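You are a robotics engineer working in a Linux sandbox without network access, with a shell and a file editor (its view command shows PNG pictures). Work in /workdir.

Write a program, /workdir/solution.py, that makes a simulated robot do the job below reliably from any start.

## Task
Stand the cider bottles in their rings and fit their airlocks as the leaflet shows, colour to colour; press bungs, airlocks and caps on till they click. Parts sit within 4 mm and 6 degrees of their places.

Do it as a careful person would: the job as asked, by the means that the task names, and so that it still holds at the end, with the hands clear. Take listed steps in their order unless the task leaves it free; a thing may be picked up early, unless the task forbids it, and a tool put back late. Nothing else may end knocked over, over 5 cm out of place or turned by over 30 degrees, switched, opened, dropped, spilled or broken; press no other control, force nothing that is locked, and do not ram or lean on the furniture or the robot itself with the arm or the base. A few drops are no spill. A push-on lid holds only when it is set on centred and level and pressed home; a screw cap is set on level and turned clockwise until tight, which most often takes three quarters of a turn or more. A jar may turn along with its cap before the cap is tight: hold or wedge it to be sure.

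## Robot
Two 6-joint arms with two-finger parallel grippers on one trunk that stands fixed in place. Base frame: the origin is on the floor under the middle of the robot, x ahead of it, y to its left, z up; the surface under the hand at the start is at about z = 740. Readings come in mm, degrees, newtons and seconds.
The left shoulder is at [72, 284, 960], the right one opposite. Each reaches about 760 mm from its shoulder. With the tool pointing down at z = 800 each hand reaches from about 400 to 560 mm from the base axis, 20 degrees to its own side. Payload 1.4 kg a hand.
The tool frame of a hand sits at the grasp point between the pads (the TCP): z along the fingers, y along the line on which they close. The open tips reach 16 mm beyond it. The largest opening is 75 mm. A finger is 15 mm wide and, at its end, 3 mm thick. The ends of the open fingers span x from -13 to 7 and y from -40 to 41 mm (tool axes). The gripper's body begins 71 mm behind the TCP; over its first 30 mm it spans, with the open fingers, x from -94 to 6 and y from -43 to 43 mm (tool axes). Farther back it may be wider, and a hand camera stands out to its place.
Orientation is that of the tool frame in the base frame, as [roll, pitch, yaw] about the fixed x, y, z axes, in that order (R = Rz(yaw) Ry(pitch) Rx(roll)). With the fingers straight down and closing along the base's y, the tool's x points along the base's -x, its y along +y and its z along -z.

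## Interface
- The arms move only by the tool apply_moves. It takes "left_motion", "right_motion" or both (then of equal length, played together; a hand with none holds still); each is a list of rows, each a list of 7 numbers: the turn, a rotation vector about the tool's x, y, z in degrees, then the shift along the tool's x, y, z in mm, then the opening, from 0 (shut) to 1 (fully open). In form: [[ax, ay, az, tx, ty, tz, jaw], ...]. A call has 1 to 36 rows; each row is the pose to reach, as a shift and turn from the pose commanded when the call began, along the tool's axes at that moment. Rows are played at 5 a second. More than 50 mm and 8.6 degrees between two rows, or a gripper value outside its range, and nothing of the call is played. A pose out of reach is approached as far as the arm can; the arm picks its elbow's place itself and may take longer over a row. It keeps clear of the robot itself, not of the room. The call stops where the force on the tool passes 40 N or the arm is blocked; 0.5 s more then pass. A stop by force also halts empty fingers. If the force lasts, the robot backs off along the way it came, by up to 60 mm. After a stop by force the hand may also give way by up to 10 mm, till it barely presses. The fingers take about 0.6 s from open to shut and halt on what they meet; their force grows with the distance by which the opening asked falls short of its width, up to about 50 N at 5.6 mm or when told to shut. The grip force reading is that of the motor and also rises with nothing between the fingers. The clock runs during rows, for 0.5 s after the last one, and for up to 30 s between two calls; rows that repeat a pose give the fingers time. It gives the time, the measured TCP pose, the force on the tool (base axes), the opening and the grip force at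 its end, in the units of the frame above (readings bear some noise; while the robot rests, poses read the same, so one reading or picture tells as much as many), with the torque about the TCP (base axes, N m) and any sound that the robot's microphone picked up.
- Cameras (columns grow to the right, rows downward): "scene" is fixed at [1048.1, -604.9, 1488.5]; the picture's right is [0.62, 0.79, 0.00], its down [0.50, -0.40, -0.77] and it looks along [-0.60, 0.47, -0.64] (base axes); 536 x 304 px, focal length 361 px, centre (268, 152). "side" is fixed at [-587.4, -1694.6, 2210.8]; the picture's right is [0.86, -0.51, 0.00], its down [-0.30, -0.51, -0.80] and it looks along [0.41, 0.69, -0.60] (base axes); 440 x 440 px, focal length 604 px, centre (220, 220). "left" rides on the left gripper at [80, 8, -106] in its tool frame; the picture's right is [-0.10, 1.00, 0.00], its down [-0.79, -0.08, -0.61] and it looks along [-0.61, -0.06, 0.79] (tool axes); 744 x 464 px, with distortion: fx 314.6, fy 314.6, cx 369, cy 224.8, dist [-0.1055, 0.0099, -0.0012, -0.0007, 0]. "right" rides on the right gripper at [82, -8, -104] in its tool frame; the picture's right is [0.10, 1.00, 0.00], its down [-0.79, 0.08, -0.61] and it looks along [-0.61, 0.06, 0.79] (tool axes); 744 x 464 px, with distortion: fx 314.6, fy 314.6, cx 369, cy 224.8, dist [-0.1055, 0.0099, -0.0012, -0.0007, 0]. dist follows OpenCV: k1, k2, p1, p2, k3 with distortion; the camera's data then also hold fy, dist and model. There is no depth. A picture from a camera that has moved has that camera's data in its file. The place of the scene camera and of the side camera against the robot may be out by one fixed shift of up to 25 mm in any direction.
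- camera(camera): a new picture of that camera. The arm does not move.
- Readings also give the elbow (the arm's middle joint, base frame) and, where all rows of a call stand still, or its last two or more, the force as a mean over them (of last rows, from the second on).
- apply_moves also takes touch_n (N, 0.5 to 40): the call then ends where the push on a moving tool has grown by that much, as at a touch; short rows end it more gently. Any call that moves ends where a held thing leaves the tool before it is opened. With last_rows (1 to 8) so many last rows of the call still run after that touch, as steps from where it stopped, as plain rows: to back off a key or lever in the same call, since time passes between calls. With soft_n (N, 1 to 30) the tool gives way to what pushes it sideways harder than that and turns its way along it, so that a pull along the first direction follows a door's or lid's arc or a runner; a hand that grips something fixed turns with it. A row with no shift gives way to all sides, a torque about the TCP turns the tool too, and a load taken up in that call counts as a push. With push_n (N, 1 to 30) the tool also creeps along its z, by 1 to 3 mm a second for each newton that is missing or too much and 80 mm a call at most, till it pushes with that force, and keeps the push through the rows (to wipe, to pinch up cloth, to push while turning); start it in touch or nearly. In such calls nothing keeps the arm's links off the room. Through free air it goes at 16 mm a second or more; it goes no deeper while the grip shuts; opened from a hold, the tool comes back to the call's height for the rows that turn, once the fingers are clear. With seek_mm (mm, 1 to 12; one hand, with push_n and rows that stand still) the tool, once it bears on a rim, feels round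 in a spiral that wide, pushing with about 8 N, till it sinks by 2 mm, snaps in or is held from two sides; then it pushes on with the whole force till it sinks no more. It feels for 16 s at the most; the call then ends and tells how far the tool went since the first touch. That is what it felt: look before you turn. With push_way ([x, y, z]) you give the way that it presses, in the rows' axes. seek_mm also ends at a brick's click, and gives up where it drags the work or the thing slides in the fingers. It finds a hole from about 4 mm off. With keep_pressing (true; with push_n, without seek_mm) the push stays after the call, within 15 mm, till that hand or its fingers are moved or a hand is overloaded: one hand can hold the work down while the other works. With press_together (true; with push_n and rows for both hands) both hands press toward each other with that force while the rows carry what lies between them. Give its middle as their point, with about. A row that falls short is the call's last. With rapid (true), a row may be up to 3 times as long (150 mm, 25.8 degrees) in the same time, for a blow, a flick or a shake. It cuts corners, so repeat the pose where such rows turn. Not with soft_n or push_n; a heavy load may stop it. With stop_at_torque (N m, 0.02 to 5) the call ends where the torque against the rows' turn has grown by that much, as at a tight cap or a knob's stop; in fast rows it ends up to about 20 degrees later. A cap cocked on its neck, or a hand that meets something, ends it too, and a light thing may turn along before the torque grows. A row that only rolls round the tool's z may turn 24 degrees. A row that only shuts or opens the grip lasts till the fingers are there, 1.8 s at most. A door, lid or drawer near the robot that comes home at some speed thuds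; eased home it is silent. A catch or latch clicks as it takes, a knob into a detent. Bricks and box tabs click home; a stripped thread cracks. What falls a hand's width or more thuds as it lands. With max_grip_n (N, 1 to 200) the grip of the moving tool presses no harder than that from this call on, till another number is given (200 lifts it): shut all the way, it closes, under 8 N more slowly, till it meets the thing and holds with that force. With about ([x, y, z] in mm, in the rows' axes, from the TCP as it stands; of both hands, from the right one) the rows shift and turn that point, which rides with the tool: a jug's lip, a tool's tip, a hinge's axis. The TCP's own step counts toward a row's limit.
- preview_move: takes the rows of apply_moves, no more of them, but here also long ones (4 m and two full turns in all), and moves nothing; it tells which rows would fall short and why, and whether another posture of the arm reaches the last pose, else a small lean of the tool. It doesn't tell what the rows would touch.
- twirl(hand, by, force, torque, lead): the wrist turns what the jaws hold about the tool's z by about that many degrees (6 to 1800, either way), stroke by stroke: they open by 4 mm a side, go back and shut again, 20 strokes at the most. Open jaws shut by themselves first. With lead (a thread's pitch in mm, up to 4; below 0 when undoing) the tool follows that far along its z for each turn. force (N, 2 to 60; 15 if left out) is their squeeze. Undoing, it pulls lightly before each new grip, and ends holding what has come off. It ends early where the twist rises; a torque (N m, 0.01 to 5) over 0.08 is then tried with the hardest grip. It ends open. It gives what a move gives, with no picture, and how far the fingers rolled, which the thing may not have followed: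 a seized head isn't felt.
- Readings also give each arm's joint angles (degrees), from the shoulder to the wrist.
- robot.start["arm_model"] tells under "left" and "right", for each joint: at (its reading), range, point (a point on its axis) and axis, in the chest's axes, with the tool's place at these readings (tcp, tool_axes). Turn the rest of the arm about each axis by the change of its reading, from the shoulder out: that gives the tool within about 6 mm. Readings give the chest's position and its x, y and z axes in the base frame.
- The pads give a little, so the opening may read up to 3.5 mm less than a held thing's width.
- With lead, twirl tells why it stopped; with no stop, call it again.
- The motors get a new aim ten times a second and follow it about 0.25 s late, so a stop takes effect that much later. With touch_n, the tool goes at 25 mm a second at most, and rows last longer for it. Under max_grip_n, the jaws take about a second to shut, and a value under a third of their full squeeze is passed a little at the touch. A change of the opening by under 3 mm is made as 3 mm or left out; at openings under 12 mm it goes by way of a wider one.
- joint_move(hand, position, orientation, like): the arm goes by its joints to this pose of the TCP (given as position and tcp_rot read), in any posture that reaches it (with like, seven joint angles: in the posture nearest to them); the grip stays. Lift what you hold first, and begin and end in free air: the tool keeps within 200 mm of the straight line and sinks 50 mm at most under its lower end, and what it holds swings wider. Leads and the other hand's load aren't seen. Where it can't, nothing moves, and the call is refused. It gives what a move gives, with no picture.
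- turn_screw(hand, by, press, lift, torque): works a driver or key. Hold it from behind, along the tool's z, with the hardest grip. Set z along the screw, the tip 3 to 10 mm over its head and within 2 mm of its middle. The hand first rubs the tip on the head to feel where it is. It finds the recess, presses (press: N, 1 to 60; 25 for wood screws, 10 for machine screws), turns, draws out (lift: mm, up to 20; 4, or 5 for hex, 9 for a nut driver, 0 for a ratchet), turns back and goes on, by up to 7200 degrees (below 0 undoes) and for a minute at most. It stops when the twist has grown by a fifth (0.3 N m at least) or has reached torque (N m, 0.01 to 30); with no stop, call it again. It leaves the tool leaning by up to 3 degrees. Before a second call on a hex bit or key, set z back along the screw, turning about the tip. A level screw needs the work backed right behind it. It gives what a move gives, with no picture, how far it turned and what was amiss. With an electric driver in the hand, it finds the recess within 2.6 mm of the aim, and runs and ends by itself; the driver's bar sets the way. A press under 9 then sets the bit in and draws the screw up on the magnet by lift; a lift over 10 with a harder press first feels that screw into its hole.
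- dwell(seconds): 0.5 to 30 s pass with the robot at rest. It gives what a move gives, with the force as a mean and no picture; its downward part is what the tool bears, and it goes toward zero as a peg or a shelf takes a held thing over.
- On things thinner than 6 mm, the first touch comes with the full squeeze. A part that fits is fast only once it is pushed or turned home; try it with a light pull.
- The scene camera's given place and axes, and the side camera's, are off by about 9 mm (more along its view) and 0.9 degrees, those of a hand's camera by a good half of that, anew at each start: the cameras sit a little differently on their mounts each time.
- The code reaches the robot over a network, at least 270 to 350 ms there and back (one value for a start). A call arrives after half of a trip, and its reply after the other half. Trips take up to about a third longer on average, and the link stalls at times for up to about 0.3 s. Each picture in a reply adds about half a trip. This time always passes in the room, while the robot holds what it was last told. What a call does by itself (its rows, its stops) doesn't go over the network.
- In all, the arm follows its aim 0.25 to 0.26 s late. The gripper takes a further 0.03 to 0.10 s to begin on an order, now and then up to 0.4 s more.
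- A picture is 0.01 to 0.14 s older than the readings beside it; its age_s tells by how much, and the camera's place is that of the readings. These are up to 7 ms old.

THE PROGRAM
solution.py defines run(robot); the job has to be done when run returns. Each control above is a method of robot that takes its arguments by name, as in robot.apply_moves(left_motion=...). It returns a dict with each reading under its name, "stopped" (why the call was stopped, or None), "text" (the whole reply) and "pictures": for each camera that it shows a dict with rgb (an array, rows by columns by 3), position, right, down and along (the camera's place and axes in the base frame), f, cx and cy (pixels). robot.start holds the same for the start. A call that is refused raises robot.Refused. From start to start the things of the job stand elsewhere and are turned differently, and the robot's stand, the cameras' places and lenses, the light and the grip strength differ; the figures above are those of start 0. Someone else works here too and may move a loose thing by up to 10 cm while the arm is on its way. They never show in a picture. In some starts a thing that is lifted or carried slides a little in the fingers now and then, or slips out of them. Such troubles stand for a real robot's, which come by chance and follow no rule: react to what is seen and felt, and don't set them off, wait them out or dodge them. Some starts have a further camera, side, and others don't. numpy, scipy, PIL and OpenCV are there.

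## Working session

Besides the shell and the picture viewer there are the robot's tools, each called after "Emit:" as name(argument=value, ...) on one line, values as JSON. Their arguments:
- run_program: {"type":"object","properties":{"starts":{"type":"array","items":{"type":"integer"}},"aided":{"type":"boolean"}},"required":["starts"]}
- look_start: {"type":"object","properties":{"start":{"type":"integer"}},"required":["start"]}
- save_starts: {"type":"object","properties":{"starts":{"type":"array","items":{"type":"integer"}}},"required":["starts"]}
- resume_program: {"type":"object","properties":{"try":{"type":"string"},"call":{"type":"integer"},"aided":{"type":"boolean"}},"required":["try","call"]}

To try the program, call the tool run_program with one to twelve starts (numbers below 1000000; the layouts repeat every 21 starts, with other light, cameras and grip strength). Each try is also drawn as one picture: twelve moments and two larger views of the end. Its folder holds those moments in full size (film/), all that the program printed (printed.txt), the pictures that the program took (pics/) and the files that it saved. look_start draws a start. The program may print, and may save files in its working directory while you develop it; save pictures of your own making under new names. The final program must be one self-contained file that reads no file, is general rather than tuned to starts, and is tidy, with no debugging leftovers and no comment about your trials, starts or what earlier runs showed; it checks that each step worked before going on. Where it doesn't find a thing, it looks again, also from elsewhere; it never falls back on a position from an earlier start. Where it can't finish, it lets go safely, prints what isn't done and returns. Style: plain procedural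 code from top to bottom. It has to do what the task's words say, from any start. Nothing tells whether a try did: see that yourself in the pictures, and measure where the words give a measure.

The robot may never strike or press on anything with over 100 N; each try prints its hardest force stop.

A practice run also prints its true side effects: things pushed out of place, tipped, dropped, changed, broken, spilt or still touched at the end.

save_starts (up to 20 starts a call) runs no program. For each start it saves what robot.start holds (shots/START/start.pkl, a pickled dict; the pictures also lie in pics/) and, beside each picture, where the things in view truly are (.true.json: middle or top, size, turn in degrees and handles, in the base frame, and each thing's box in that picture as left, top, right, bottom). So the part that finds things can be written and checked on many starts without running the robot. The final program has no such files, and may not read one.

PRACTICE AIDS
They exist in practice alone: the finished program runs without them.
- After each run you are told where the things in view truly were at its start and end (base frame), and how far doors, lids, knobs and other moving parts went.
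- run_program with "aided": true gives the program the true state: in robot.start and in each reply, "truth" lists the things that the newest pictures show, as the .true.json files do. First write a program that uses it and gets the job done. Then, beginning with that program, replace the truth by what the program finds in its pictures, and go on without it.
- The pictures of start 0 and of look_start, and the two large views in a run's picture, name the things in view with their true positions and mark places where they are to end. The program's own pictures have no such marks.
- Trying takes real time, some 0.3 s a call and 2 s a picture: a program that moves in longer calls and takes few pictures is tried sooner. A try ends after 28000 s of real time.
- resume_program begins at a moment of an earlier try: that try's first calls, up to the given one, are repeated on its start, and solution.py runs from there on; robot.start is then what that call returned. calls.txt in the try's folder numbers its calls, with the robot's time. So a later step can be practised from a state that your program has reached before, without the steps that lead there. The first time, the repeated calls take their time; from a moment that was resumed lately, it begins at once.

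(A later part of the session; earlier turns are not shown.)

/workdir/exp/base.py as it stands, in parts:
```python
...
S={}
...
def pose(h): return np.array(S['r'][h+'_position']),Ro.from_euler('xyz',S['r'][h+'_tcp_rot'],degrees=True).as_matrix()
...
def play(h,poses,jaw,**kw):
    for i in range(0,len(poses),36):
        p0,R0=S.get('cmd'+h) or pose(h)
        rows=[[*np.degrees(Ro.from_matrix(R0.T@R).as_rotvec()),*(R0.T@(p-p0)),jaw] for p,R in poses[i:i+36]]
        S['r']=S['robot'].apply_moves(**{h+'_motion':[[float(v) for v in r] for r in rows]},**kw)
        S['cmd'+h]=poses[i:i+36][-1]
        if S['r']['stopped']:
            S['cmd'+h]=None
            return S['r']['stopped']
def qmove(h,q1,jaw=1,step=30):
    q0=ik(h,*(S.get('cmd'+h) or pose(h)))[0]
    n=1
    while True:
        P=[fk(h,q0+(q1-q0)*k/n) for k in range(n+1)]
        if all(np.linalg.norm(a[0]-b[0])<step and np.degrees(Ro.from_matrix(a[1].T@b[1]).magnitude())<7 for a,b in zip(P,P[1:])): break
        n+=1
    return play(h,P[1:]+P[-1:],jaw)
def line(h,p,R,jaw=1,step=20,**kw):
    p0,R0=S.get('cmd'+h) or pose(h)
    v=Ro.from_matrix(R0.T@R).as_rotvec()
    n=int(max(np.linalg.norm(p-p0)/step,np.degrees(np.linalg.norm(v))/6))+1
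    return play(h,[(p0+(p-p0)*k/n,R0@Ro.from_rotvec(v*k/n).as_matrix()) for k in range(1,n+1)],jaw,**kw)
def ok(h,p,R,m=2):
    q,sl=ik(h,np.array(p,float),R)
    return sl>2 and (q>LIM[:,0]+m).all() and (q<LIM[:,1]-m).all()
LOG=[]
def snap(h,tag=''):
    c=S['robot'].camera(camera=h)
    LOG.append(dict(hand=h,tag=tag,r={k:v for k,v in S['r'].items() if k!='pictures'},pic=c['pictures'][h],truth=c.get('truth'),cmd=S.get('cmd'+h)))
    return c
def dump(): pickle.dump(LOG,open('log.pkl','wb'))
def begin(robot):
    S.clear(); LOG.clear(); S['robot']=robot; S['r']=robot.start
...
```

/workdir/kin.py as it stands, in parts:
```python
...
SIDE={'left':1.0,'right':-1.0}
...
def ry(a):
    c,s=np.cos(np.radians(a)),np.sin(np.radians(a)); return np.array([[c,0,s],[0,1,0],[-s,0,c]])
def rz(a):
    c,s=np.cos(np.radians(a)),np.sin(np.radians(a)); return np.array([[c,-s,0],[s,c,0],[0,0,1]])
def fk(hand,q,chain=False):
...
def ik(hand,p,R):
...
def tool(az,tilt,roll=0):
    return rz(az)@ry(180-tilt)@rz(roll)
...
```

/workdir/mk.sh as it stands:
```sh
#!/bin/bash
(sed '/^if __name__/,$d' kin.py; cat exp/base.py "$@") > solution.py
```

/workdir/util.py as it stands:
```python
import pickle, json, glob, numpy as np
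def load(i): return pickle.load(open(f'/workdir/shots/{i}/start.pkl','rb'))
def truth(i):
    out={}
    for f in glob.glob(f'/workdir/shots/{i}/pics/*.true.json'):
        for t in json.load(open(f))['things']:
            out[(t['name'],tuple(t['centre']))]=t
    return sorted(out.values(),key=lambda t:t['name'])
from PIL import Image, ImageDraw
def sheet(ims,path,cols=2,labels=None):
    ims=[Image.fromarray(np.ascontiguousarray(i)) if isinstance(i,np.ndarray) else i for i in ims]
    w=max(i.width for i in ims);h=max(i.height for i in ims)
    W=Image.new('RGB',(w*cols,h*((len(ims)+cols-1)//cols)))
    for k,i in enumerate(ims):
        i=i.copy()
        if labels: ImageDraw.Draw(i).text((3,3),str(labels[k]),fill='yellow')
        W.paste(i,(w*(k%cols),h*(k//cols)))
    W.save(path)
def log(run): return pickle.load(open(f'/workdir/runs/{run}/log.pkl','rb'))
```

View /workdir/view/a.png

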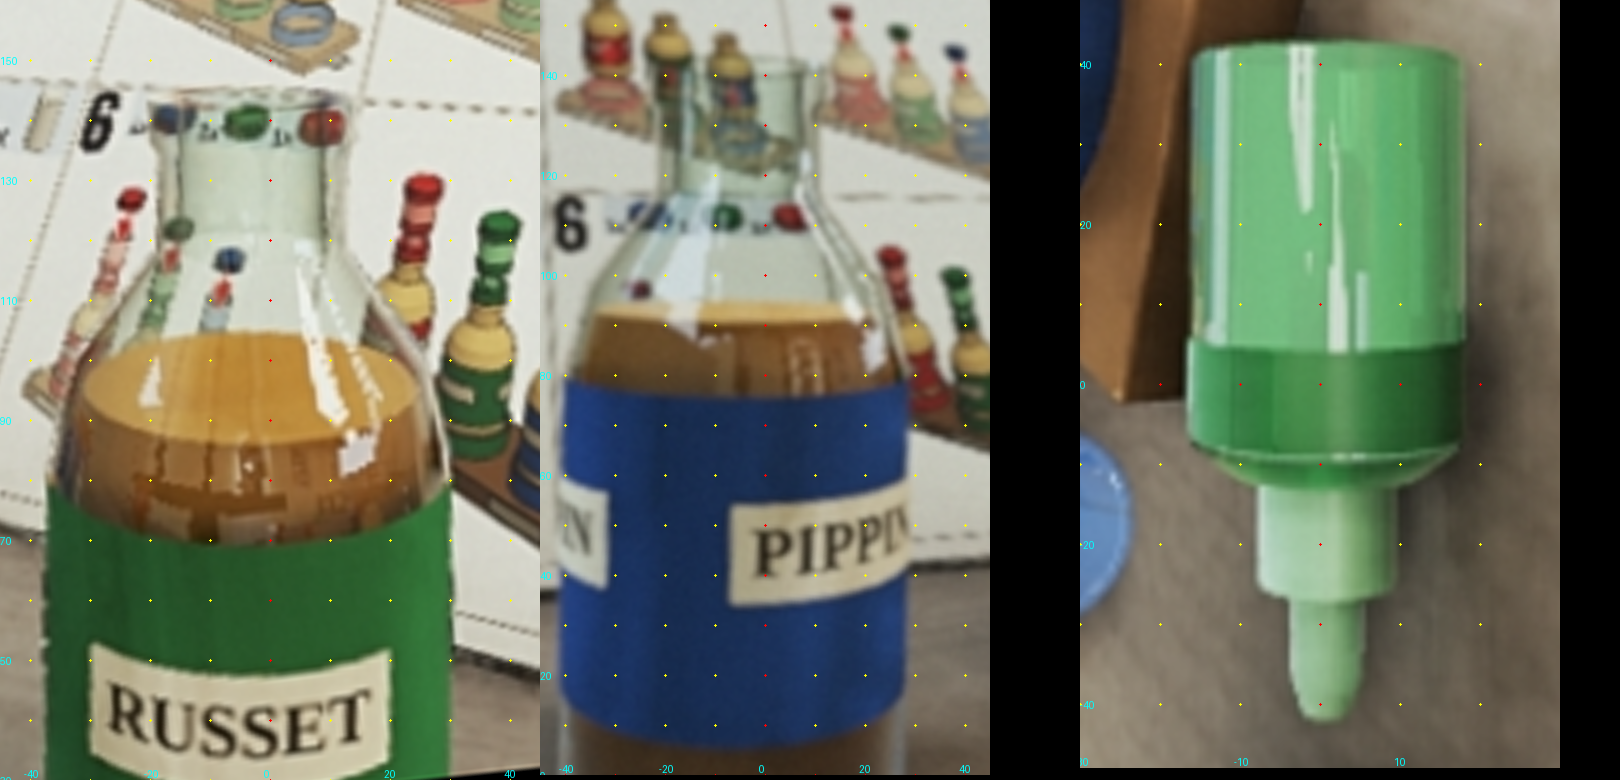

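View /workdir/view/b.png

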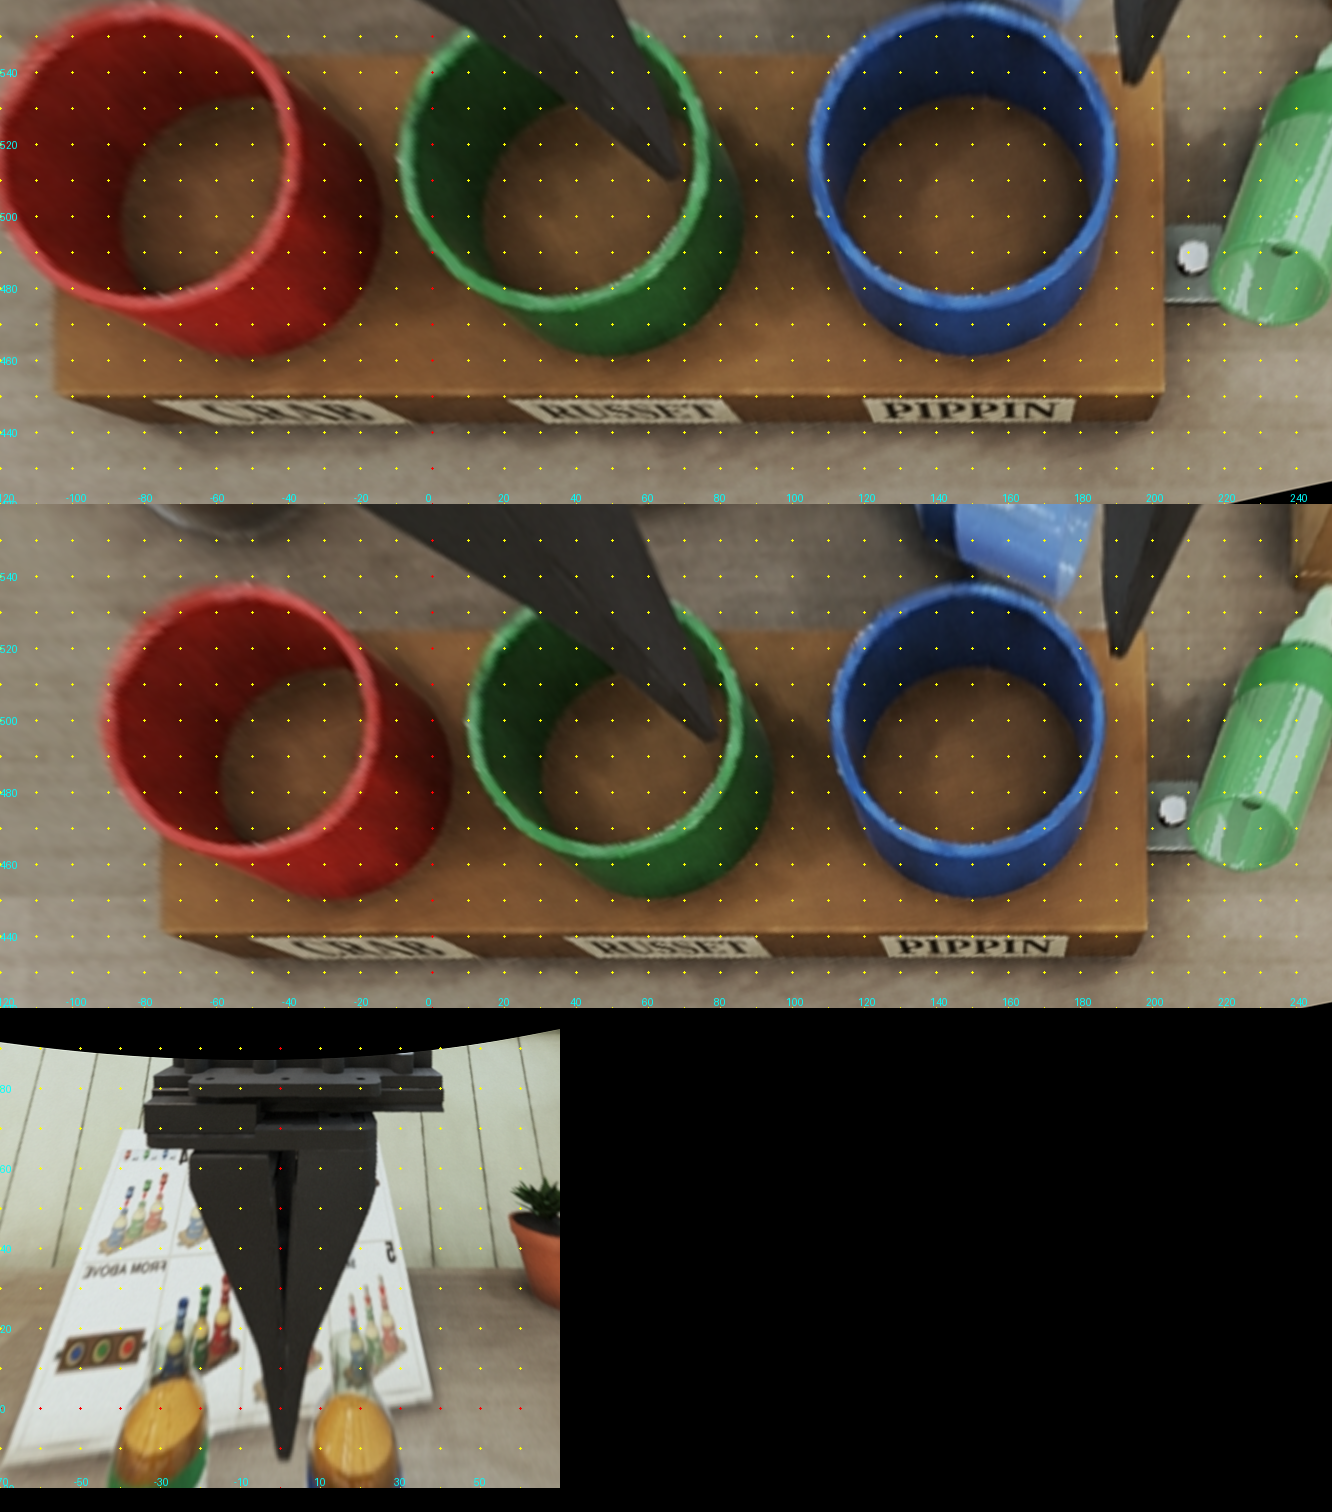

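```bash
cd /workdir; cat > exp/cal.py <<'E'
X={'left':np.r_[1.23,1.1,0.12,2.4,1.48,0.32,5.45,1.05,2.14,0.21,-0.25,-0.02,0.01,-0.1,0.29,0.41,0.01,np.zeros(5)],
   'right':np.r_[0.64,-0.82,-0.13,-0.69,1.49,0.03,1.06,4.95,-3.25,0.22,-0.25,-0.28,0.06,0.12,-0.02,0.05,0.15,np.zeros(5)]}
def axes(h,q):
    s=SIDE[h]; p,R,ch=fk(h,q,True); y=rz(-s*q[0])@[0,1,0]
    R5=rz(-s*q[0])@ry(q[1]+q[2]+q[3])
    return [np.array([0,0,1.]),y,y,y,R5[:,0],R[:,2]],ch+[ch[-1]],p,R
def grav(h,q):
    A,ch,p,R=axes(h,q)
    ms=[(1.4,(ch[1]+ch[2])/2,1),(1.0,(ch[2]+ch[3])/2,2),(.45,ch[3],2),(.4,ch[4],3),(.9,ch[4]+R@[8,0,75],5)]
    return np.array([sum(np.cross(c-ch[j],[0,0,-9.81*m/1000])@A[j] for m,c,k in ms if k>=j) for j in range(6)])
def true_of(h,p,R):
    q=ik(h,p,R)[0]; A,ch,_,_=axes(h,q); x=X[h]; dq=np.radians(x[:6]+np.r_[0,x[12:17]]*grav(h,q))
    for j in range(5,-1,-1):
        Rj=Ro.from_rotvec(A[j]*dq[j]).as_matrix(); p=ch[j]+Rj@(p-ch[j]); R=Rj@R
    return p,R
def read_of(h,p,R):
    p=np.array(p,float); a,B=p.copy(),R.copy()
    for _ in range(5):
        t,T=true_of(h,a,B); a=a+p-t; B=R@T.T@B
    if not ok(h,a,B,0.5): print('UNREACHABLE',p,ik(h,a,B))
    return a,B
def go(h,p,R,jaw=1,far=False,fix=1,**kw):
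    a,B=read_of(h,p,R)
    st=qmove(h,ik(h,a,B)[0],jaw) if far else line(h,a,B,jaw,**kw)
    for _ in range(fix):
        if st: break
        m,M=pose(h); c,C=S['cmd'+h]; st=play(h,[(c+a-m,B@M.T@C)]*2,jaw)
    return st
def th(name,near=None):
    T=[t for t in S['r']['truth'] if t['name']==name]
    if near is not None: T.sort(key=lambda t:np.linalg.norm(np.array(t['centre'])-near))
    return (T[0]['centre'],T[0]['yaw'],T[0]['tilt']) if T else None
def say(h,tag,*names):
    p,R=true_of(h,*pose(h)); r=S['r']; c=S.get('cmd'+h)
    extra=[k+':'+str(v) for k,v in r.items() if not k.startswith(('left_','right_','chest','truth','pictures','text','stopped','t')) and 'allow' not in k or k.startswith('touch')]
    print(tag,'t',r['t'],'tcp',p.round(1),'lag',(pose(h)[0]-c[0]).round(1) if c else None,'F',r[h+'_contact_force'],'w',r[h+'_gripper_width'],r[h+'_finger_force'],r['stopped'] or '',*[th(n,p) for n in names],*extra)
def grip(h,jaw,**kw): return play(h,[S.get('cmd'+h) or pose(h)]*5,jaw,**kw)
def Z(z): return np.array([0,0,z],float)
E
cat > exp/e4.py <<'E'
def run(robot):
    begin(robot)
    qmove('left',np.array([0,-30,100,60,90,0.]))
    h='right'; n='green trial bottle'
    R=tool(22,48); b=np.array([641,-34,740.]); g=b+Z(131)-R@[0,0,5]
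    go(h,g-R@[0,0,40]+Z(30),R,far=True); snap(h); go(h,g,R); snap(h); say(h,'at',n)
    grip(h,0); say(h,'shut',n)
    go(h,g+Z(50),R,0); snap(h); say(h,'lift',n)
    off=np.array(th(n)[0])-true_of(h,*pose(h))[0]; print(off)
    r=np.array([500,-50,812.])-off
    go(h,r+Z(50),R,0); snap(h); say(h,'over',n)
    r[:2]+=(np.array([500,-50])-th(n)[0][:2])
    for z in (44,38,32,26,20,16,12):
        go(h,r+Z(z),R,0,fix=0); say(h,z,n)
    snap(h); grip(h,1); say(h,'open',n)
    go(h,r+Z(60)-R@[0,0,40],R); snap(h); say(h,'back',n)
    bot=np.array(th(n)[0]); top=bot+Z(72.5); n='green bung'
    R=tool(-36,30); g=np.array([321,-492,740+14.])+Z(0)-R@[6,0,16]+rz(-36)@[2,0,0]
    go(h,g+Z(140),R,far=True); go(h,g+Z(40),R); snap(h); go(h,g,R); snap(h); say(h,'at',n)
    grip(h,0); say(h,'shut',n); snap(h)
    go(h,g+Z(190),R,0); say(h,'lift',n)
    p,Rt=true_of(h,*pose(h)); off=Rt.T@(np.array(th(n)[0])-p); print(off)
    R=tool(25,30); r=top+Z(1)-R@off
    go(h,r+Z(30),R,0,far=True); snap(h); say(h,'over',n)
    r[:2]+=(top[:2]-th(n)[0][:2])
    for z in (16,12,8,4,0,-3,-6,-9,-12,-15,-18):
        st=go(h,r+Z(z),R,0,fix=0); say(h,z,n,'green trial bottle')
        if st or 'click' in S['r']['text']: print(S['r']['text']); break
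    snap(h); grip(h,1); say(h,'open',n)
    go(h,r+Z(30)-R@[0,0,40],R); snap(h); say(h,'back',n)
    dump()
E
./mk.sh exp/cal.py exp/e4.py
```

```text
(no output)
```

Emit:
run_program(starts=[21], aided=true)

```text
start 21: the program ran to its end; ended at 82 s after 57 calls; force stops 0; side effects: none; picture: runs/008_start21/film.png
truly, at the start (base frame, mm): red trial bottle middle [316.0, 210.0, 812.0], turned -42.0 degrees; airlock float middle [316.0, -224.0, 762.0], turned 169.0 degrees; green trial bottle middle [641.0, -34.0, 812.0], turned 47.0 degrees; airlock float middle [488.0, -501.0, 762.0], turned 174.0 degrees; blue trial bottle middle [628.0, 107.0, 812.0], turned 46.0 degrees; airlock float middle [739.0, -301.0, 762.0], turned -62.0 degrees; red bung middle [262.0, -297.0, 753.0], turned -41.0 degrees; red airlock middle [524.0, -539.0, 757.0], turned 75.0 degrees; red airlock cap middle [336.0, -394.0, 747.0], turned -163.0 degrees; green bung middle [321.0, -492.0, 753.0], turned -78.0 degrees; green airlock middle [522.0, -249.0, 757.0], turned -110.0 degrees; green airlock cap middle [495.0, -595.0, 747.0], turned 54.0 degrees; blue bung middle [532.0, -426.0, 753.0], turned -126.0 degrees; blue airlock middle [599.0, -146.0, 757.0], turned -10.0 degrees; blue airlock cap middle [463.0, -331.0, 747.0], turned 29.0 degrees; airlock rack middle [610.0, -350.0, 755.0], turned -90.0 degrees
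truly, at the end (base frame, mm): red trial bottle middle [316.0, 210.0, 812.0], turned -42.0 degrees; airlock float middle [316.0, -224.0, 762.0], turned 169.0 degrees; green trial bottle middle [501.0, -51.0, 832.0], turned 38.0 degrees; airlock float middle [488.0, -501.0, 762.0], turned 174.0 degrees; blue trial bottle middle [628.0, 107.0, 812.0], turned 46.0 degrees; airlock float middle [739.0, -301.0, 762.0], turned -62.0 degrees; red bung middle [262.0, -297.0, 753.0], turned -41.0 degrees; red airlock middle [524.0, -539.0, 757.0], turned 75.0 degrees; red airlock cap middle [336.0, -394.0, 747.0], turned -163.0 degrees; green bung middle [501.0, -51.0, 906.0], turned -16.0 degrees; green airlock middle [522.0, -249.0, 757.0], turned -110.0 degrees; green airlock cap middle [495.0, -595.0, 747.0], turned 54.0 degrees; blue bung middle [532.0, -426.0, 753.0], turned -126.0 degrees; blue airlock middle [599.0, -146.0, 757.0], turned -10.0 degrees; blue airlock cap middle [463.0, -331.0, 747.0], turned 29.0 degrees; airlock rack middle [610.0, -350.0, 755.0], turned -90.0 degrees
at t 49.4 tcp [ 319.6 -491.   770.4] lag [-0.1  0.3 -1.4] F [-0.2, -1.7, -0.4] w 74.7 0.1  ([321.0, -492.0, 753.0], -78.0, 0)
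shut t 52.2 tcp [ 319.7 -491.1  770.8] lag [ 0.   0.2 -1. ] F [-0.4, -0.2, -0.3] w 25.7 47.0  ([322.0, -492.0, 753.0], -78.0, 0)
lift t 56.9 tcp [ 320.3 -492.1  961.3] lag [ 0.1  0.2 -0.4] F [-0.3, 1.0, -1.0] w 25.7 46.8  ([324.0, -495.0, 945.0], -78.0, 1)
[ 4.06422146 -0.18722134 16.47978805]
over t 63.2 tcp [496.4 -52.1 951.3] lag [ 0.9 -1.1 -0.3] F [-2.1, -1.6, -0.7] w 25.7 46.9  ([503.0, -51.0, 936.0], -17.0, 1)
16 t 65.3 tcp [495.9 -53.4 935.8] lag [ 1.2 -0.5 -2. ] F [-2.2, 0.0, -0.5] w 32.5 50.3  ([502.0, -50.0, 921.0], -17.0, 0) ([501.0, -51.0, 832.0], 38.0, 0)
12 t 66.5 tcp [494.5 -52.7 932.9] lag [-0.2  0.1 -0.9] F [1.1, -0.5, 0.8] w 32.9 49.5  ([501.0, -51.0, 918.0], -17.0, 0) ([501.0, -51.0, 832.0], 38.0, 0)
8 t 67.5 tcp [494.3 -52.6 928.9] lag [-0.3  0.2 -0.9] F [-0.3, -0.7, 0.0] w 32.9 50.4  ([501.0, -51.0, 914.0], -17.0, 0) ([501.0, -51.0, 832.0], 38.0, 0)
4 t 68.6 tcp [494.1 -52.7 925.3] lag [-0.5  0.1 -0.5] F [1.3, 0.5, 0.9] w 32.9 49.6  ([500.0, -51.0, 910.0], -17.0, 0) ([501.0, -51.0, 832.0], 38.0, 0)
0 t 69.7 tcp [494.6 -52.2 922.2] lag [-0.1  0.6  0.4] F [0.4, -0.3, 1.1] w 32.9 49.6  ([501.0, -50.0, 907.0], -17.0, 0) ([501.0, -51.0, 832.0], 38.0, 0)
-3 t 70.7 tcp [494.7 -52.5 921.8] lag [0.  0.3 3. ] F [2.1, 0.7, 6.0] w 32.9 50.4  ([501.0, -50.0, 907.0], -17.0, 1) ([501.0, -51.0, 832.0], 38.0, 0)
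-6 t 71.8 tcp [495.7 -53.4 920.9] lag [ 1.  -0.6  5.1] F [-0.6, 0.0, 9.8] w 32.9 50.3  ([502.0, -50.0, 907.0], -17.0, 1) ([501.0, -51.0, 833.0], 38.0, 0)
-9 t 72.8 tcp [497.1 -52.4 920.6] lag [2.5 0.4 7.7] F [-0.2, -0.3, 10.6] w 32.9 50.4  ([503.0, -49.0, 907.0], -17.0, 2) ([502.0, -50.0, 833.0], 38.0, 1)
-12 t 73.9 tcp [497.3 -52.9 920. ] lag [ 2.7 -0.1 10.2] F [-3.6, -0.9, 14.1] w 32.9 50.2  ([503.0, -49.0, 907.0], -17.0, 2) ([502.0, -50.0, 833.0], 38.0, 1)
-15 t 75.0 tcp [496.5 -52.4 918.7] lag [ 1.9  0.4 11.9] F [-4.1, -1.5, 17.0] w 32.9 50.2  ([503.0, -49.0, 907.0], -16.0, 0) ([502.0, -50.0, 833.0], 38.0, 1) heard:snap
-18 t 76.0 tcp [499.2 -51.5 917.9] lag [ 4.5  1.3 14.1] F [-4.7, -2.4, 20.6] w 32.9 50.0  ([505.0, -48.0, 907.0], -16.0, 1) ([503.0, -50.0, 833.0], 38.0, 2)
open t 78.6 tcp [495.7 -53.6 903.1] lag [ 1.  -0.7 -0.7] F [-1.2, -1.0, 0.2] w 75.0 0.1  ([501.0, -51.0, 906.0], -16.0, 0)
back t 81.7 tcp [477.  -61.7 989.4] lag [ 0.5 -0.8 -0.5] F [-1.4, -1.6, -1.1] w 75.0 0.1  ([501.0, -51.0, 906.0], -16.0, 0)
```

```bash
cd /workdir; head -15 runs/008_start21/printed.txt; python3 -c "
from util import *
L=log('008_start21')
sheet([L[i]['pic']['rgb'][::-1,::-1][60:,150:600] for i in range(1,12)],'view/a.png',4,list(range(1,12)))
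"
```

```text
at t 12.5 tcp [637.9 -34.8 875. ] lag [-0.6 -1.   2. ] F [0.1, 0.5, 0.3] w 75.0 0.1  ([641.0, -34.0, 812.0], 47.0, 0)
shut t 15.3 tcp [638.6 -34.7 874.9] lag [ 0.1 -0.9  1.9] F [0.4, -0.7, 1.9] w 33.5 50.3  ([641.0, -34.0, 813.0], 47.0, 0)
lift t 18.0 tcp [637.1 -35.5 924.2] lag [ -9.5  -4.4 -13. ] F [-2.5, -1.1, -4.7] w 33.5 50.2  ([638.0, -35.0, 860.0], 47.0, 1)
[  0.89705345   0.48840328 -64.17610215]
over t 22.2 tcp [495.4 -52.3 922.5] lag [ -9.5  -6.  -10. ] F [-3.4, -1.6, -5.2] w 33.5 50.2  ([497.0, -53.0, 857.0], 47.0, 1)
44 t 23.8 tcp [495.1 -51.9 917.8] lag [-7.1 -4.3 -2.4] F [-2.6, -0.9, 3.7] w 33.5 50.1  ([496.0, -53.0, 854.0], 46.0, 2)
38 t 24.8 tcp [500.2 -49.8 916.1] lag [-1.9 -2.2  1.9] F [-0.7, 0.4, 2.9] w 33.5 50.5  ([499.0, -52.0, 853.0], 46.0, 4)
32 t 25.9 tcp [503.6 -47.7 914.7] lag [ 1.5 -0.3  6.5] F [0.2, 0.0, 6.1] w 33.5 50.3  ([501.0, -51.0, 852.0], 45.0, 6)
26 t 26.9 tcp [508.3 -46.2 912.1] lag [ 6.3  1.2 10. ] F [1.1, -0.1, 4.8] w 33.5 50.1  ([504.0, -49.0, 850.0], 45.0, 8)
20 t 28.0 tcp [512.2 -44.2 906.8] lag [10.2  3.2 10.6] F [2.1, 0.6, 1.3] w 33.5 50.3  ([507.0, -47.0, 845.0], 45.0, 8)
16 t 29.1 tcp [506.1 -47.  897.4] lag [4.  0.4 5.3] F [-1.7, -0.3, 8.6] w 33.2 49.7  ([504.0, -48.0, 835.0], 43.0, 5)
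12 t 30.2 tcp [507.  -46.  896.2] lag [5.  1.4 8.1] F [-2.1, -1.0, 10.1] w 33.2 50.0  ([505.0, -48.0, 835.0], 43.0, 5)
open t 32.9 tcp [502.2 -48.  888. ] lag [ 0.1 -0.6 -0.2] F [0.4, 0.8, 1.2] w 74.7 0.0  ([501.0, -51.0, 832.0], 38.0, 0)
back t 36.1 tcp [475.  -58.3 963.9] lag [-1.1  0.4 -1. ] F [-1.3, -1.0, -1.1] w 74.7 0.1  ([501.0, -51.0, 832.0], 38.0, 0)
at t 49.4 tcp [ 319.6 -491.   770.4] lag [-0.1  0.3 -1.4] F [-0.2, -1.7, -0.4] w 74.7 0.1  ([321.0, -492.0, 753.0], -78.0, 0)
```

View /workdir/view/a.png

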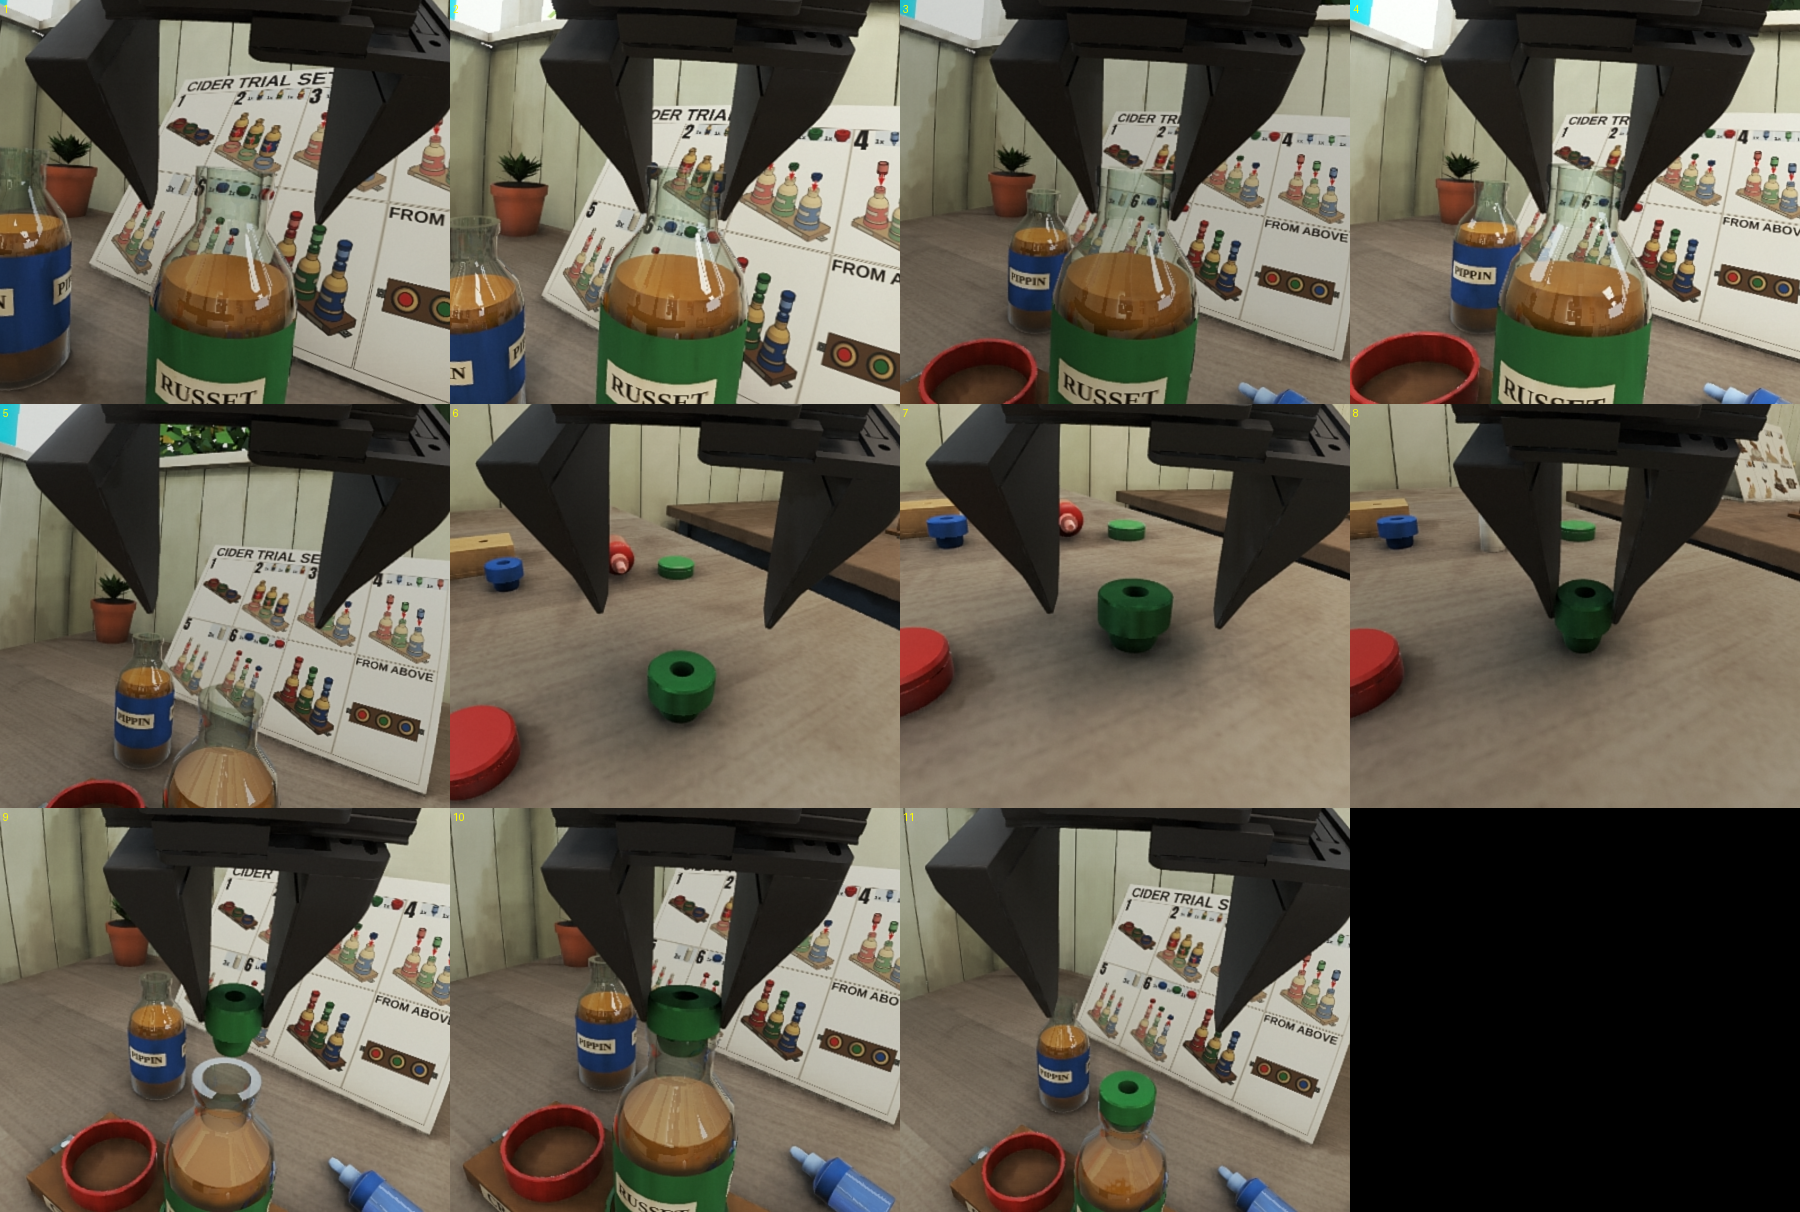

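```bash
cd /workdir; python3 - <<'E'
s=open('exp/base.py').read()
s=s.replace("""        S['cmd'+h]=poses[i:i+36][-1]
""","""        S['cmd'+h]=poses[i:i+36][-1]
        CALLS.append((h,S['cmd'+h],{k:v for k,v in S['r'].items() if k!='pictures'},S.get('tag')))
""").replace("LOG=[]","LOG=[];CALLS=[]").replace("def dump(): pickle.dump(LOG,open('log.pkl','wb'))","def dump(): pickle.dump(LOG,open('log.pkl','wb')); pickle.dump(CALLS,open('calls.pkl','wb'))")
open('exp/base.py','w').write(s)
E
cat > exp/e5.py <<'E'
def run(robot):
    begin(robot)
    qmove('left',np.array([0,-30,100,60,90,0.]))
    h='right'
    for p,az,t in (([410,-440,740],-20,30),([400,-250,740],50,30),([650,-480,740],-15,45)):
        R=tool(az,t); g=np.array(p)-R@[6,0,16]
        S['tag']=None
        go(h,g+Z(140),R,0,far=True); go(h,g+Z(10),R,0)
        for z in (5,0,-5,-10,-15,-20,-25,-30,-30,-20,-10,0,10):
            S['tag']='press'
            st=go(h,g+Z(z),R,0,fix=0); say(h,z)
            if st: break
        S['tag']=None
        go(h,g+Z(140),R,0)
    # camera clearance
    for t in (50,55,60,65,70,75):
        R=tool(-15,t); g=np.array([680,-470,746])-R@[6,0,16]
        go(h,g+Z(40),R,0); st=go(h,g,R,0,fix=0,step=8); say(h,'cam%d'%t); 
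        if st or abs(pose(h)[0][2]-S['cmd'+h][0][2])>5: break
    robot.camera(camera='side')
    go(h,g+Z(180),tool(-15,50),0)
    n='green trial bottle'
    R=tool(22,48); b=np.array([641,-34,740.]); g=b+Z(131)-R@[0,0,5]
    go(h,g-R@[0,0,40]+Z(30),R,far=True); go(h,g,R); grip(h,0)
    S['tag']='load'
    for p,az in (([641,-34,940],22),([500,-50,950],22),([500,-150,950],20),([400,-300,950],0),([400,-300,950],50),([400,-300,950],-50),([600,-400,950],0),([700,-400,950],0)):
        go(h,np.array(p,float),tool(az,48),0,fix=0); say(h,'load',n)
        S['r']=robot.dwell(seconds=2); say(h,'  dwell',n)
    dump()
E
./mk.sh exp/cal.py exp/e5.py
```

```text
(no output)
```

Emit:
run_program(starts=[21], aided=true)

```text
start 21: the program ran to its end; ended at 124 s after 64 calls; force stops 3, the hardest at 47 N; side effects: cider flask green is still touched; picture: runs/009_start21/film.png
truly, at the start (base frame, mm): red trial bottle middle [316.0, 210.0, 812.0], turned -42.0 degrees; airlock float middle [316.0, -224.0, 762.0], turned 169.0 degrees; green trial bottle middle [641.0, -34.0, 812.0], turned 47.0 degrees; airlock float middle [488.0, -501.0, 762.0], turned 174.0 degrees; blue trial bottle middle [628.0, 107.0, 812.0], turned 46.0 degrees; airlock float middle [739.0, -301.0, 762.0], turned -62.0 degrees; red bung middle [262.0, -297.0, 753.0], turned -41.0 degrees; red airlock middle [524.0, -539.0, 757.0], turned 75.0 degrees; red airlock cap middle [336.0, -394.0, 747.0], turned -163.0 degrees; green bung middle [321.0, -492.0, 753.0], turned -78.0 degrees; green airlock middle [522.0, -249.0, 757.0], turned -110.0 degrees; green airlock cap middle [495.0, -595.0, 747.0], turned 54.0 degrees; blue bung middle [532.0, -426.0, 753.0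], turned -126.0 degrees; blue airlock middle [599.0, -146.0, 757.0], turned -10.0 degrees; blue airlock cap middle [463.0, -331.0, 747.0], turned 29.0 degrees; airlock rack middle [610.0, -350.0, 755.0], turned -90.0 degrees
truly, at the end (base frame, mm): red trial bottle middle [316.0, 210.0, 812.0], turned -42.0 degrees; airlock float middle [316.0, -224.0, 762.0], turned 169.0 degrees; green trial bottle middle [686.0, -402.0, 872.0], turned 25.0 degrees; airlock float middle [488.0, -501.0, 762.0], turned 174.0 degrees; blue trial bottle middle [628.0, 107.0, 812.0], turned 46.0 degrees; airlock float middle [739.0, -301.0, 762.0], turned -62.0 degrees; red bung middle [262.0, -297.0, 753.0], turned -41.0 degrees; red airlock middle [524.0, -539.0, 757.0], turned 75.0 degrees; red airlock cap middle [336.0, -394.0, 747.0], turned -163.0 degrees; green bung middle [321.0, -492.0, 753.0], turned -78.0 degrees; green airlock middle [522.0, -249.0, 757.0], turned -110.0 degrees; green airlock cap middle [495.0, -595.0, 747.0], turned 54.0 degrees; blue bung middle [533.0, -426.0, 753.0], turned -126.0 degrees; blue airlock middle [599.0, -146.0, 757.0], turned -10.0 degrees; blue airlock cap middle [463.0, -331.0, 747.0], turned 29.0 degrees; airlock rack middle [610.0, -350.0, 755.0], turned -90.0 degrees
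 87.4 tcp [488.6 -55.8 931.3] lag [-11.5  -5.7 -18.8] F [3.3, 1.4, -4.7] w 33.5 49.9  ([488.0, -57.0, 868.0], 47.0, 4) stops so far:3, the hardest at 47 N
  dwell t 90.2 tcp [488.4 -55.8 931.1] lag [-11.7  -5.7 -19. ] F [2.1, 0.7, -4.1] w 33.5 50.2  ([488.0, -57.0, 868.0], 47.0, 4) stops so far:3, the hardest at 47 N
load t 92.1 tcp [ 488.9 -155.6  931.8] lag [-11.3  -5.5 -18.3] F [3.1, 2.1, -4.8] w 33.5 50.1  ([488.0, -157.0, 869.0], 45.0, 4) stops so far:3, the hardest at 47 N
  dwell t 94.9 tcp [ 488.8 -155.7  931.5] lag [-11.4  -5.6 -18.6] F [2.3, 1.3, -4.2] w 33.5 49.9  ([487.0, -157.0, 869.0], 45.0, 4) stops so far:3, the hardest at 47 N
load t 97.6 tcp [ 390.8 -299.9  933.7] lag [ -9.4   0.2 -16.3] F [2.5, 0.9, -5.0] w 33.5 49.9  ([389.0, -300.0, 871.0], 25.0, 3) stops so far:3, the hardest at 47 N
  dwell t 100.4 tcp [ 390.7 -299.8  933.6] lag [ -9.5   0.3 -16.4] F [0.8, -0.5, -4.4] w 33.5 50.3  ([389.0, -300.0, 871.0], 25.0, 3) stops so far:3, the hardest at 47 N
load t 103.2 tcp [ 394.  -302.7  939.9] lag [ -6.   -2.6 -10.2] F [-1.4, 1.7, -5.5] w 33.5 50.0  ([393.0, -301.0, 878.0], 74.0, 2) stops so far:3, the hardest at 47 N
  dwell t 106.1 tcp [ 394.3 -302.8  940.2] lag [-5.7 -2.7 -9.9] F [-0.1, 0.0, -5.1] w 33.5 49.6  ([393.0, -301.0, 878.0], 74.0, 2) stops so far:3, the hardest at 47 N
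load t 110.3 tcp [ 393.4 -296.7  938.9] lag [ -6.8   3.4 -11.1] F [-1.8, -1.0, -6.0] w 33.5 50.3  ([392.0, -298.0, 876.0], -24.0, 2) stops so far:3, the hardest at 47 N
  dwell t 113.2 tcp [ 393.6 -296.6  939. ] lag [ -6.6   3.5 -11. ] F [-1.2, -0.9, -4.6] w 33.5 50.0  ([393.0, -298.0, 877.0], -24.0, 2) stops so far:3, the hardest at 47 N
load t 116.4 tcp [ 588.1 -399.   936. ] lag [-11.8   1.1 -14.1] F [-3.2, 1.6, -5.0] w 33.5 49.3  ([587.0, -399.0, 874.0], 24.0, 3) stops so far:3, the hardest at 47 N
  dwell t 119.3 tcp [ 588.2 -399.1  936.3] lag [-11.7   1.  -13.8] F [-1.7, 0.0, -4.9] w 33.5 50.0  ([587.0, -399.0, 874.0], 24.0, 3) stops so far:3, the hardest at 47 N
UNREACHABLE [ 700. -400.  950.] (array([-11.02136919,  64.22868312,  22.87282299,  45.38519605,
        80.81087949,  -7.01847422]), np.float64(1.630394742621661))
load t 121.2 tcp [ 688.  -400.1  933.2] lag [-11.7  -0.  -16.7] F [-5.7, 1.0, -6.1] w 33.5 50.6  ([686.0, -402.0, 872.0], 25.0, 3) stops so far:3, the hardest at 47 N
  dwell t 124.1 tcp [ 688.2 -400.1  933.5] lag [-11.5  -0.  -16.4] F [-2.0, 0.3, -4.7] w 33.5 49.8  ([686.0, -402.0, 872.0], 25.0, 3) stops so far:3, the hardest at 47 N
```

```bash
cd /workdir; cat > an6.py <<'E'
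from util import *
from kin import *
import sys
np.set_printoptions(precision=2,suppress=True,linewidth=200)
exec(open('exp/cal.py').read())
for h,cmd,r,tag in pickle.load(open(f'runs/{sys.argv[1]}/calls.pkl','rb')):
    if not tag: continue
    q=np.delete(r[h+'_joint angles'],2); qc=ik(h,*cmd)[0]; A,ch,p,R=axes(h,q)
    F=np.array(r[h+'_contact_force']); M=np.array(r[h+'_ft_torque'])
    tau=np.array([(np.cross((p-c)/1000,F)+M)@a for a,c in zip(A,ch)]); lev=np.array([np.cross((p-c)/1000,[0,0,1])@a for a,c in zip(A,ch)])
    print(tag,'dq',q-qc,'tau',tau,'F',F, lev[1:5] if tag=='load' else '')
E
python3 an6.py 009_start21; grep cam runs/009_start21/printed.txt
```

```text
press dq [-0.1  -0.15 -0.33  0.79 -0.18 -0.08] tau [-0.17 -0.55 -0.46 -0.15  0.07 -0.03] F [ 0.2 -0.6  1.5] 
press dq [ 0.   -0.22 -0.48  1.   -0.18 -0.08] tau [-0.21  0.01  0.08  0.07  0.11 -0.01] F [-0.4 -0.4  0.2] 
press dq [ 0.   -0.71 -0.61  1.61 -0.18 -0.08] tau [-0.3  -4.51 -0.84  0.26  0.06 -0.03] F [-6.5  1.7 16.7] 
press dq [ 0.   -1.21 -0.61  2.51 -0.18 -0.08] tau [-0.39 -8.91 -1.93  0.35  0.04 -0.04] F [-11.5   3.4  32.6] 
press dq [-0.1  -2.63 -0.99  4.2  -0.18 -0.08] tau [-0.24 -5.28 -1.16  0.21  0.06 -0.02] F [-6.9  2.1 19.2] 
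press dq [ 0.27  0.85  0.25 -0.83 -0.06  0.34] tau [ 0.22 -0.63 -0.46 -0.13 -0.17 -0.  ] F [0.2 0.6 1.9] 
press dq [ 0.37  0.16  0.17  0.03 -0.06  0.54] tau [-1.08 -3.76 -0.6   0.52  0.08  0.03] F [-5.4 -4.2 15.6] 
press dq [ 0.17 -0.55  0.01  0.89 -0.26  0.74] tau [-1.45 -7.68 -2.06  0.5  -0.23  0.1 ] F [-8.4 -5.8 30.1] 
press dq [-0.13 -1.78 -0.12  2.13 -0.76  0.74] tau [-1.14 -4.87 -1.41  0.23 -0.05  0.02] F [-5.1 -4.3 18.8] 
press dq [ 0.26  0.2   0.6  -0.64  0.23 -0.13] tau [-0.31 -0.81 -0.62 -0.27  0.07 -0.02] F [ 0.5 -0.7  1.2] 
press dq [ 0.06  0.06  0.4  -0.01  0.13 -0.23] tau [-0.57 -1.3   0.68  0.8   0.17 -0.02] F [-7.1  1.3  4.7] 
press dq [ 0.06 -0.39  0.33  0.51  0.13 -0.23] tau [-0.09 -5.37 -1.59  0.02 -0.03  0.06] F [-7.6  2.3 12. ] 
press dq [ 0.16 -0.85  0.18  1.22  0.13 -0.23] tau [-0.79 -9.04 -1.58  0.85  0.06 -0.01] F [-18.3   4.3  22.1] 
press dq [ 0.16 -1.32  0.15  1.91  0.13 -0.23] tau [ -0.5  -11.55  -2.36   0.84  -0.02   0.  ] F [-21.5   5.8  27.7] 
press dq [ 0.16 -2.4  -0.04  3.19  0.13 -0.13] tau [ 0.32 -3.52 -1.41 -0.22 -0.12  0.05] F [-3.   1.5  7.3] 
load dq [-0.01  0.22  1.71  1.42 -0.08  0.09] tau [ 0.46  3.61  3.67  2.47 -0.12  0.03] F [-8.2 -2.9 -5.5] [-0.61 -0.39 -0.14  0.  ]
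load dq [ 0.01  0.41  1.92  1.1  -0.33 -0.05] tau [-0.15  2.14  0.81 -0.07 -0.01 -0.04] F [ 3.3  1.4 -4.7] [-0.47 -0.38 -0.13  0.01]
load dq [-0.19  0.59  1.44  1.57  0.09 -0.18] tau [ 0.46  2.    0.79 -0.06 -0.16  0.06] F [ 3.1  2.1 -4.8] [-0.43 -0.37 -0.14 -0.  ]
load dq [0.14 0.99 1.35 0.73 0.39 0.13] tau [ 0.28  1.45  1.13  0.14 -0.1   0.03] F [ 2.5  0.9 -5. ] [-0.31 -0.38 -0.14 -0.  ]
load dq [0.01 0.36 1.09 0.14 1.72 0.11] tau [0.56 1.72 2.21 0.75 0.12 0.11] F [-1.4  1.7 -5.5] [-0.3  -0.31 -0.06 -0.08]
load dq [ 0.07  0.16  1.59 -0.26 -1.64 -0.15] tau [-0.31  1.86  2.42  0.82 -0.35 -0.07] F [-1.8 -1.  -6. ] [-0.3  -0.31 -0.07  0.07]
load dq [-0.12 -0.26  2.14  0.83  0.15  0.06] tau [ 0.48  2.63  2.75  1.34 -0.06  0.07] F [-3.2  1.6 -5. ] [-0.52 -0.38 -0.14 -0.02]
load dq [-0.28 -3.33  8.63 -2.39 -0.11 -0.28] tau [0.06 3.87 3.21 1.99 0.01 0.03] F [-5.7  1.  -6.1] [-0.61 -0.38 -0.14 -0.02]
cam50 t 60.5 tcp [ 672.7 -468.2  762. ] lag [ 0.8 -0.4  1.2] F [0.8, -0.4, 8.3] w 0.0 0.0  stops so far:3, the hardest at 47 N
cam55 t 65.2 tcp [ 670.2 -468.6  767.7] lag [-0.5 -1.1  7.7] F [-7.0, 2.8, 24.9] w 0.0 0.1  stops so far:3, the hardest at 47 N
```

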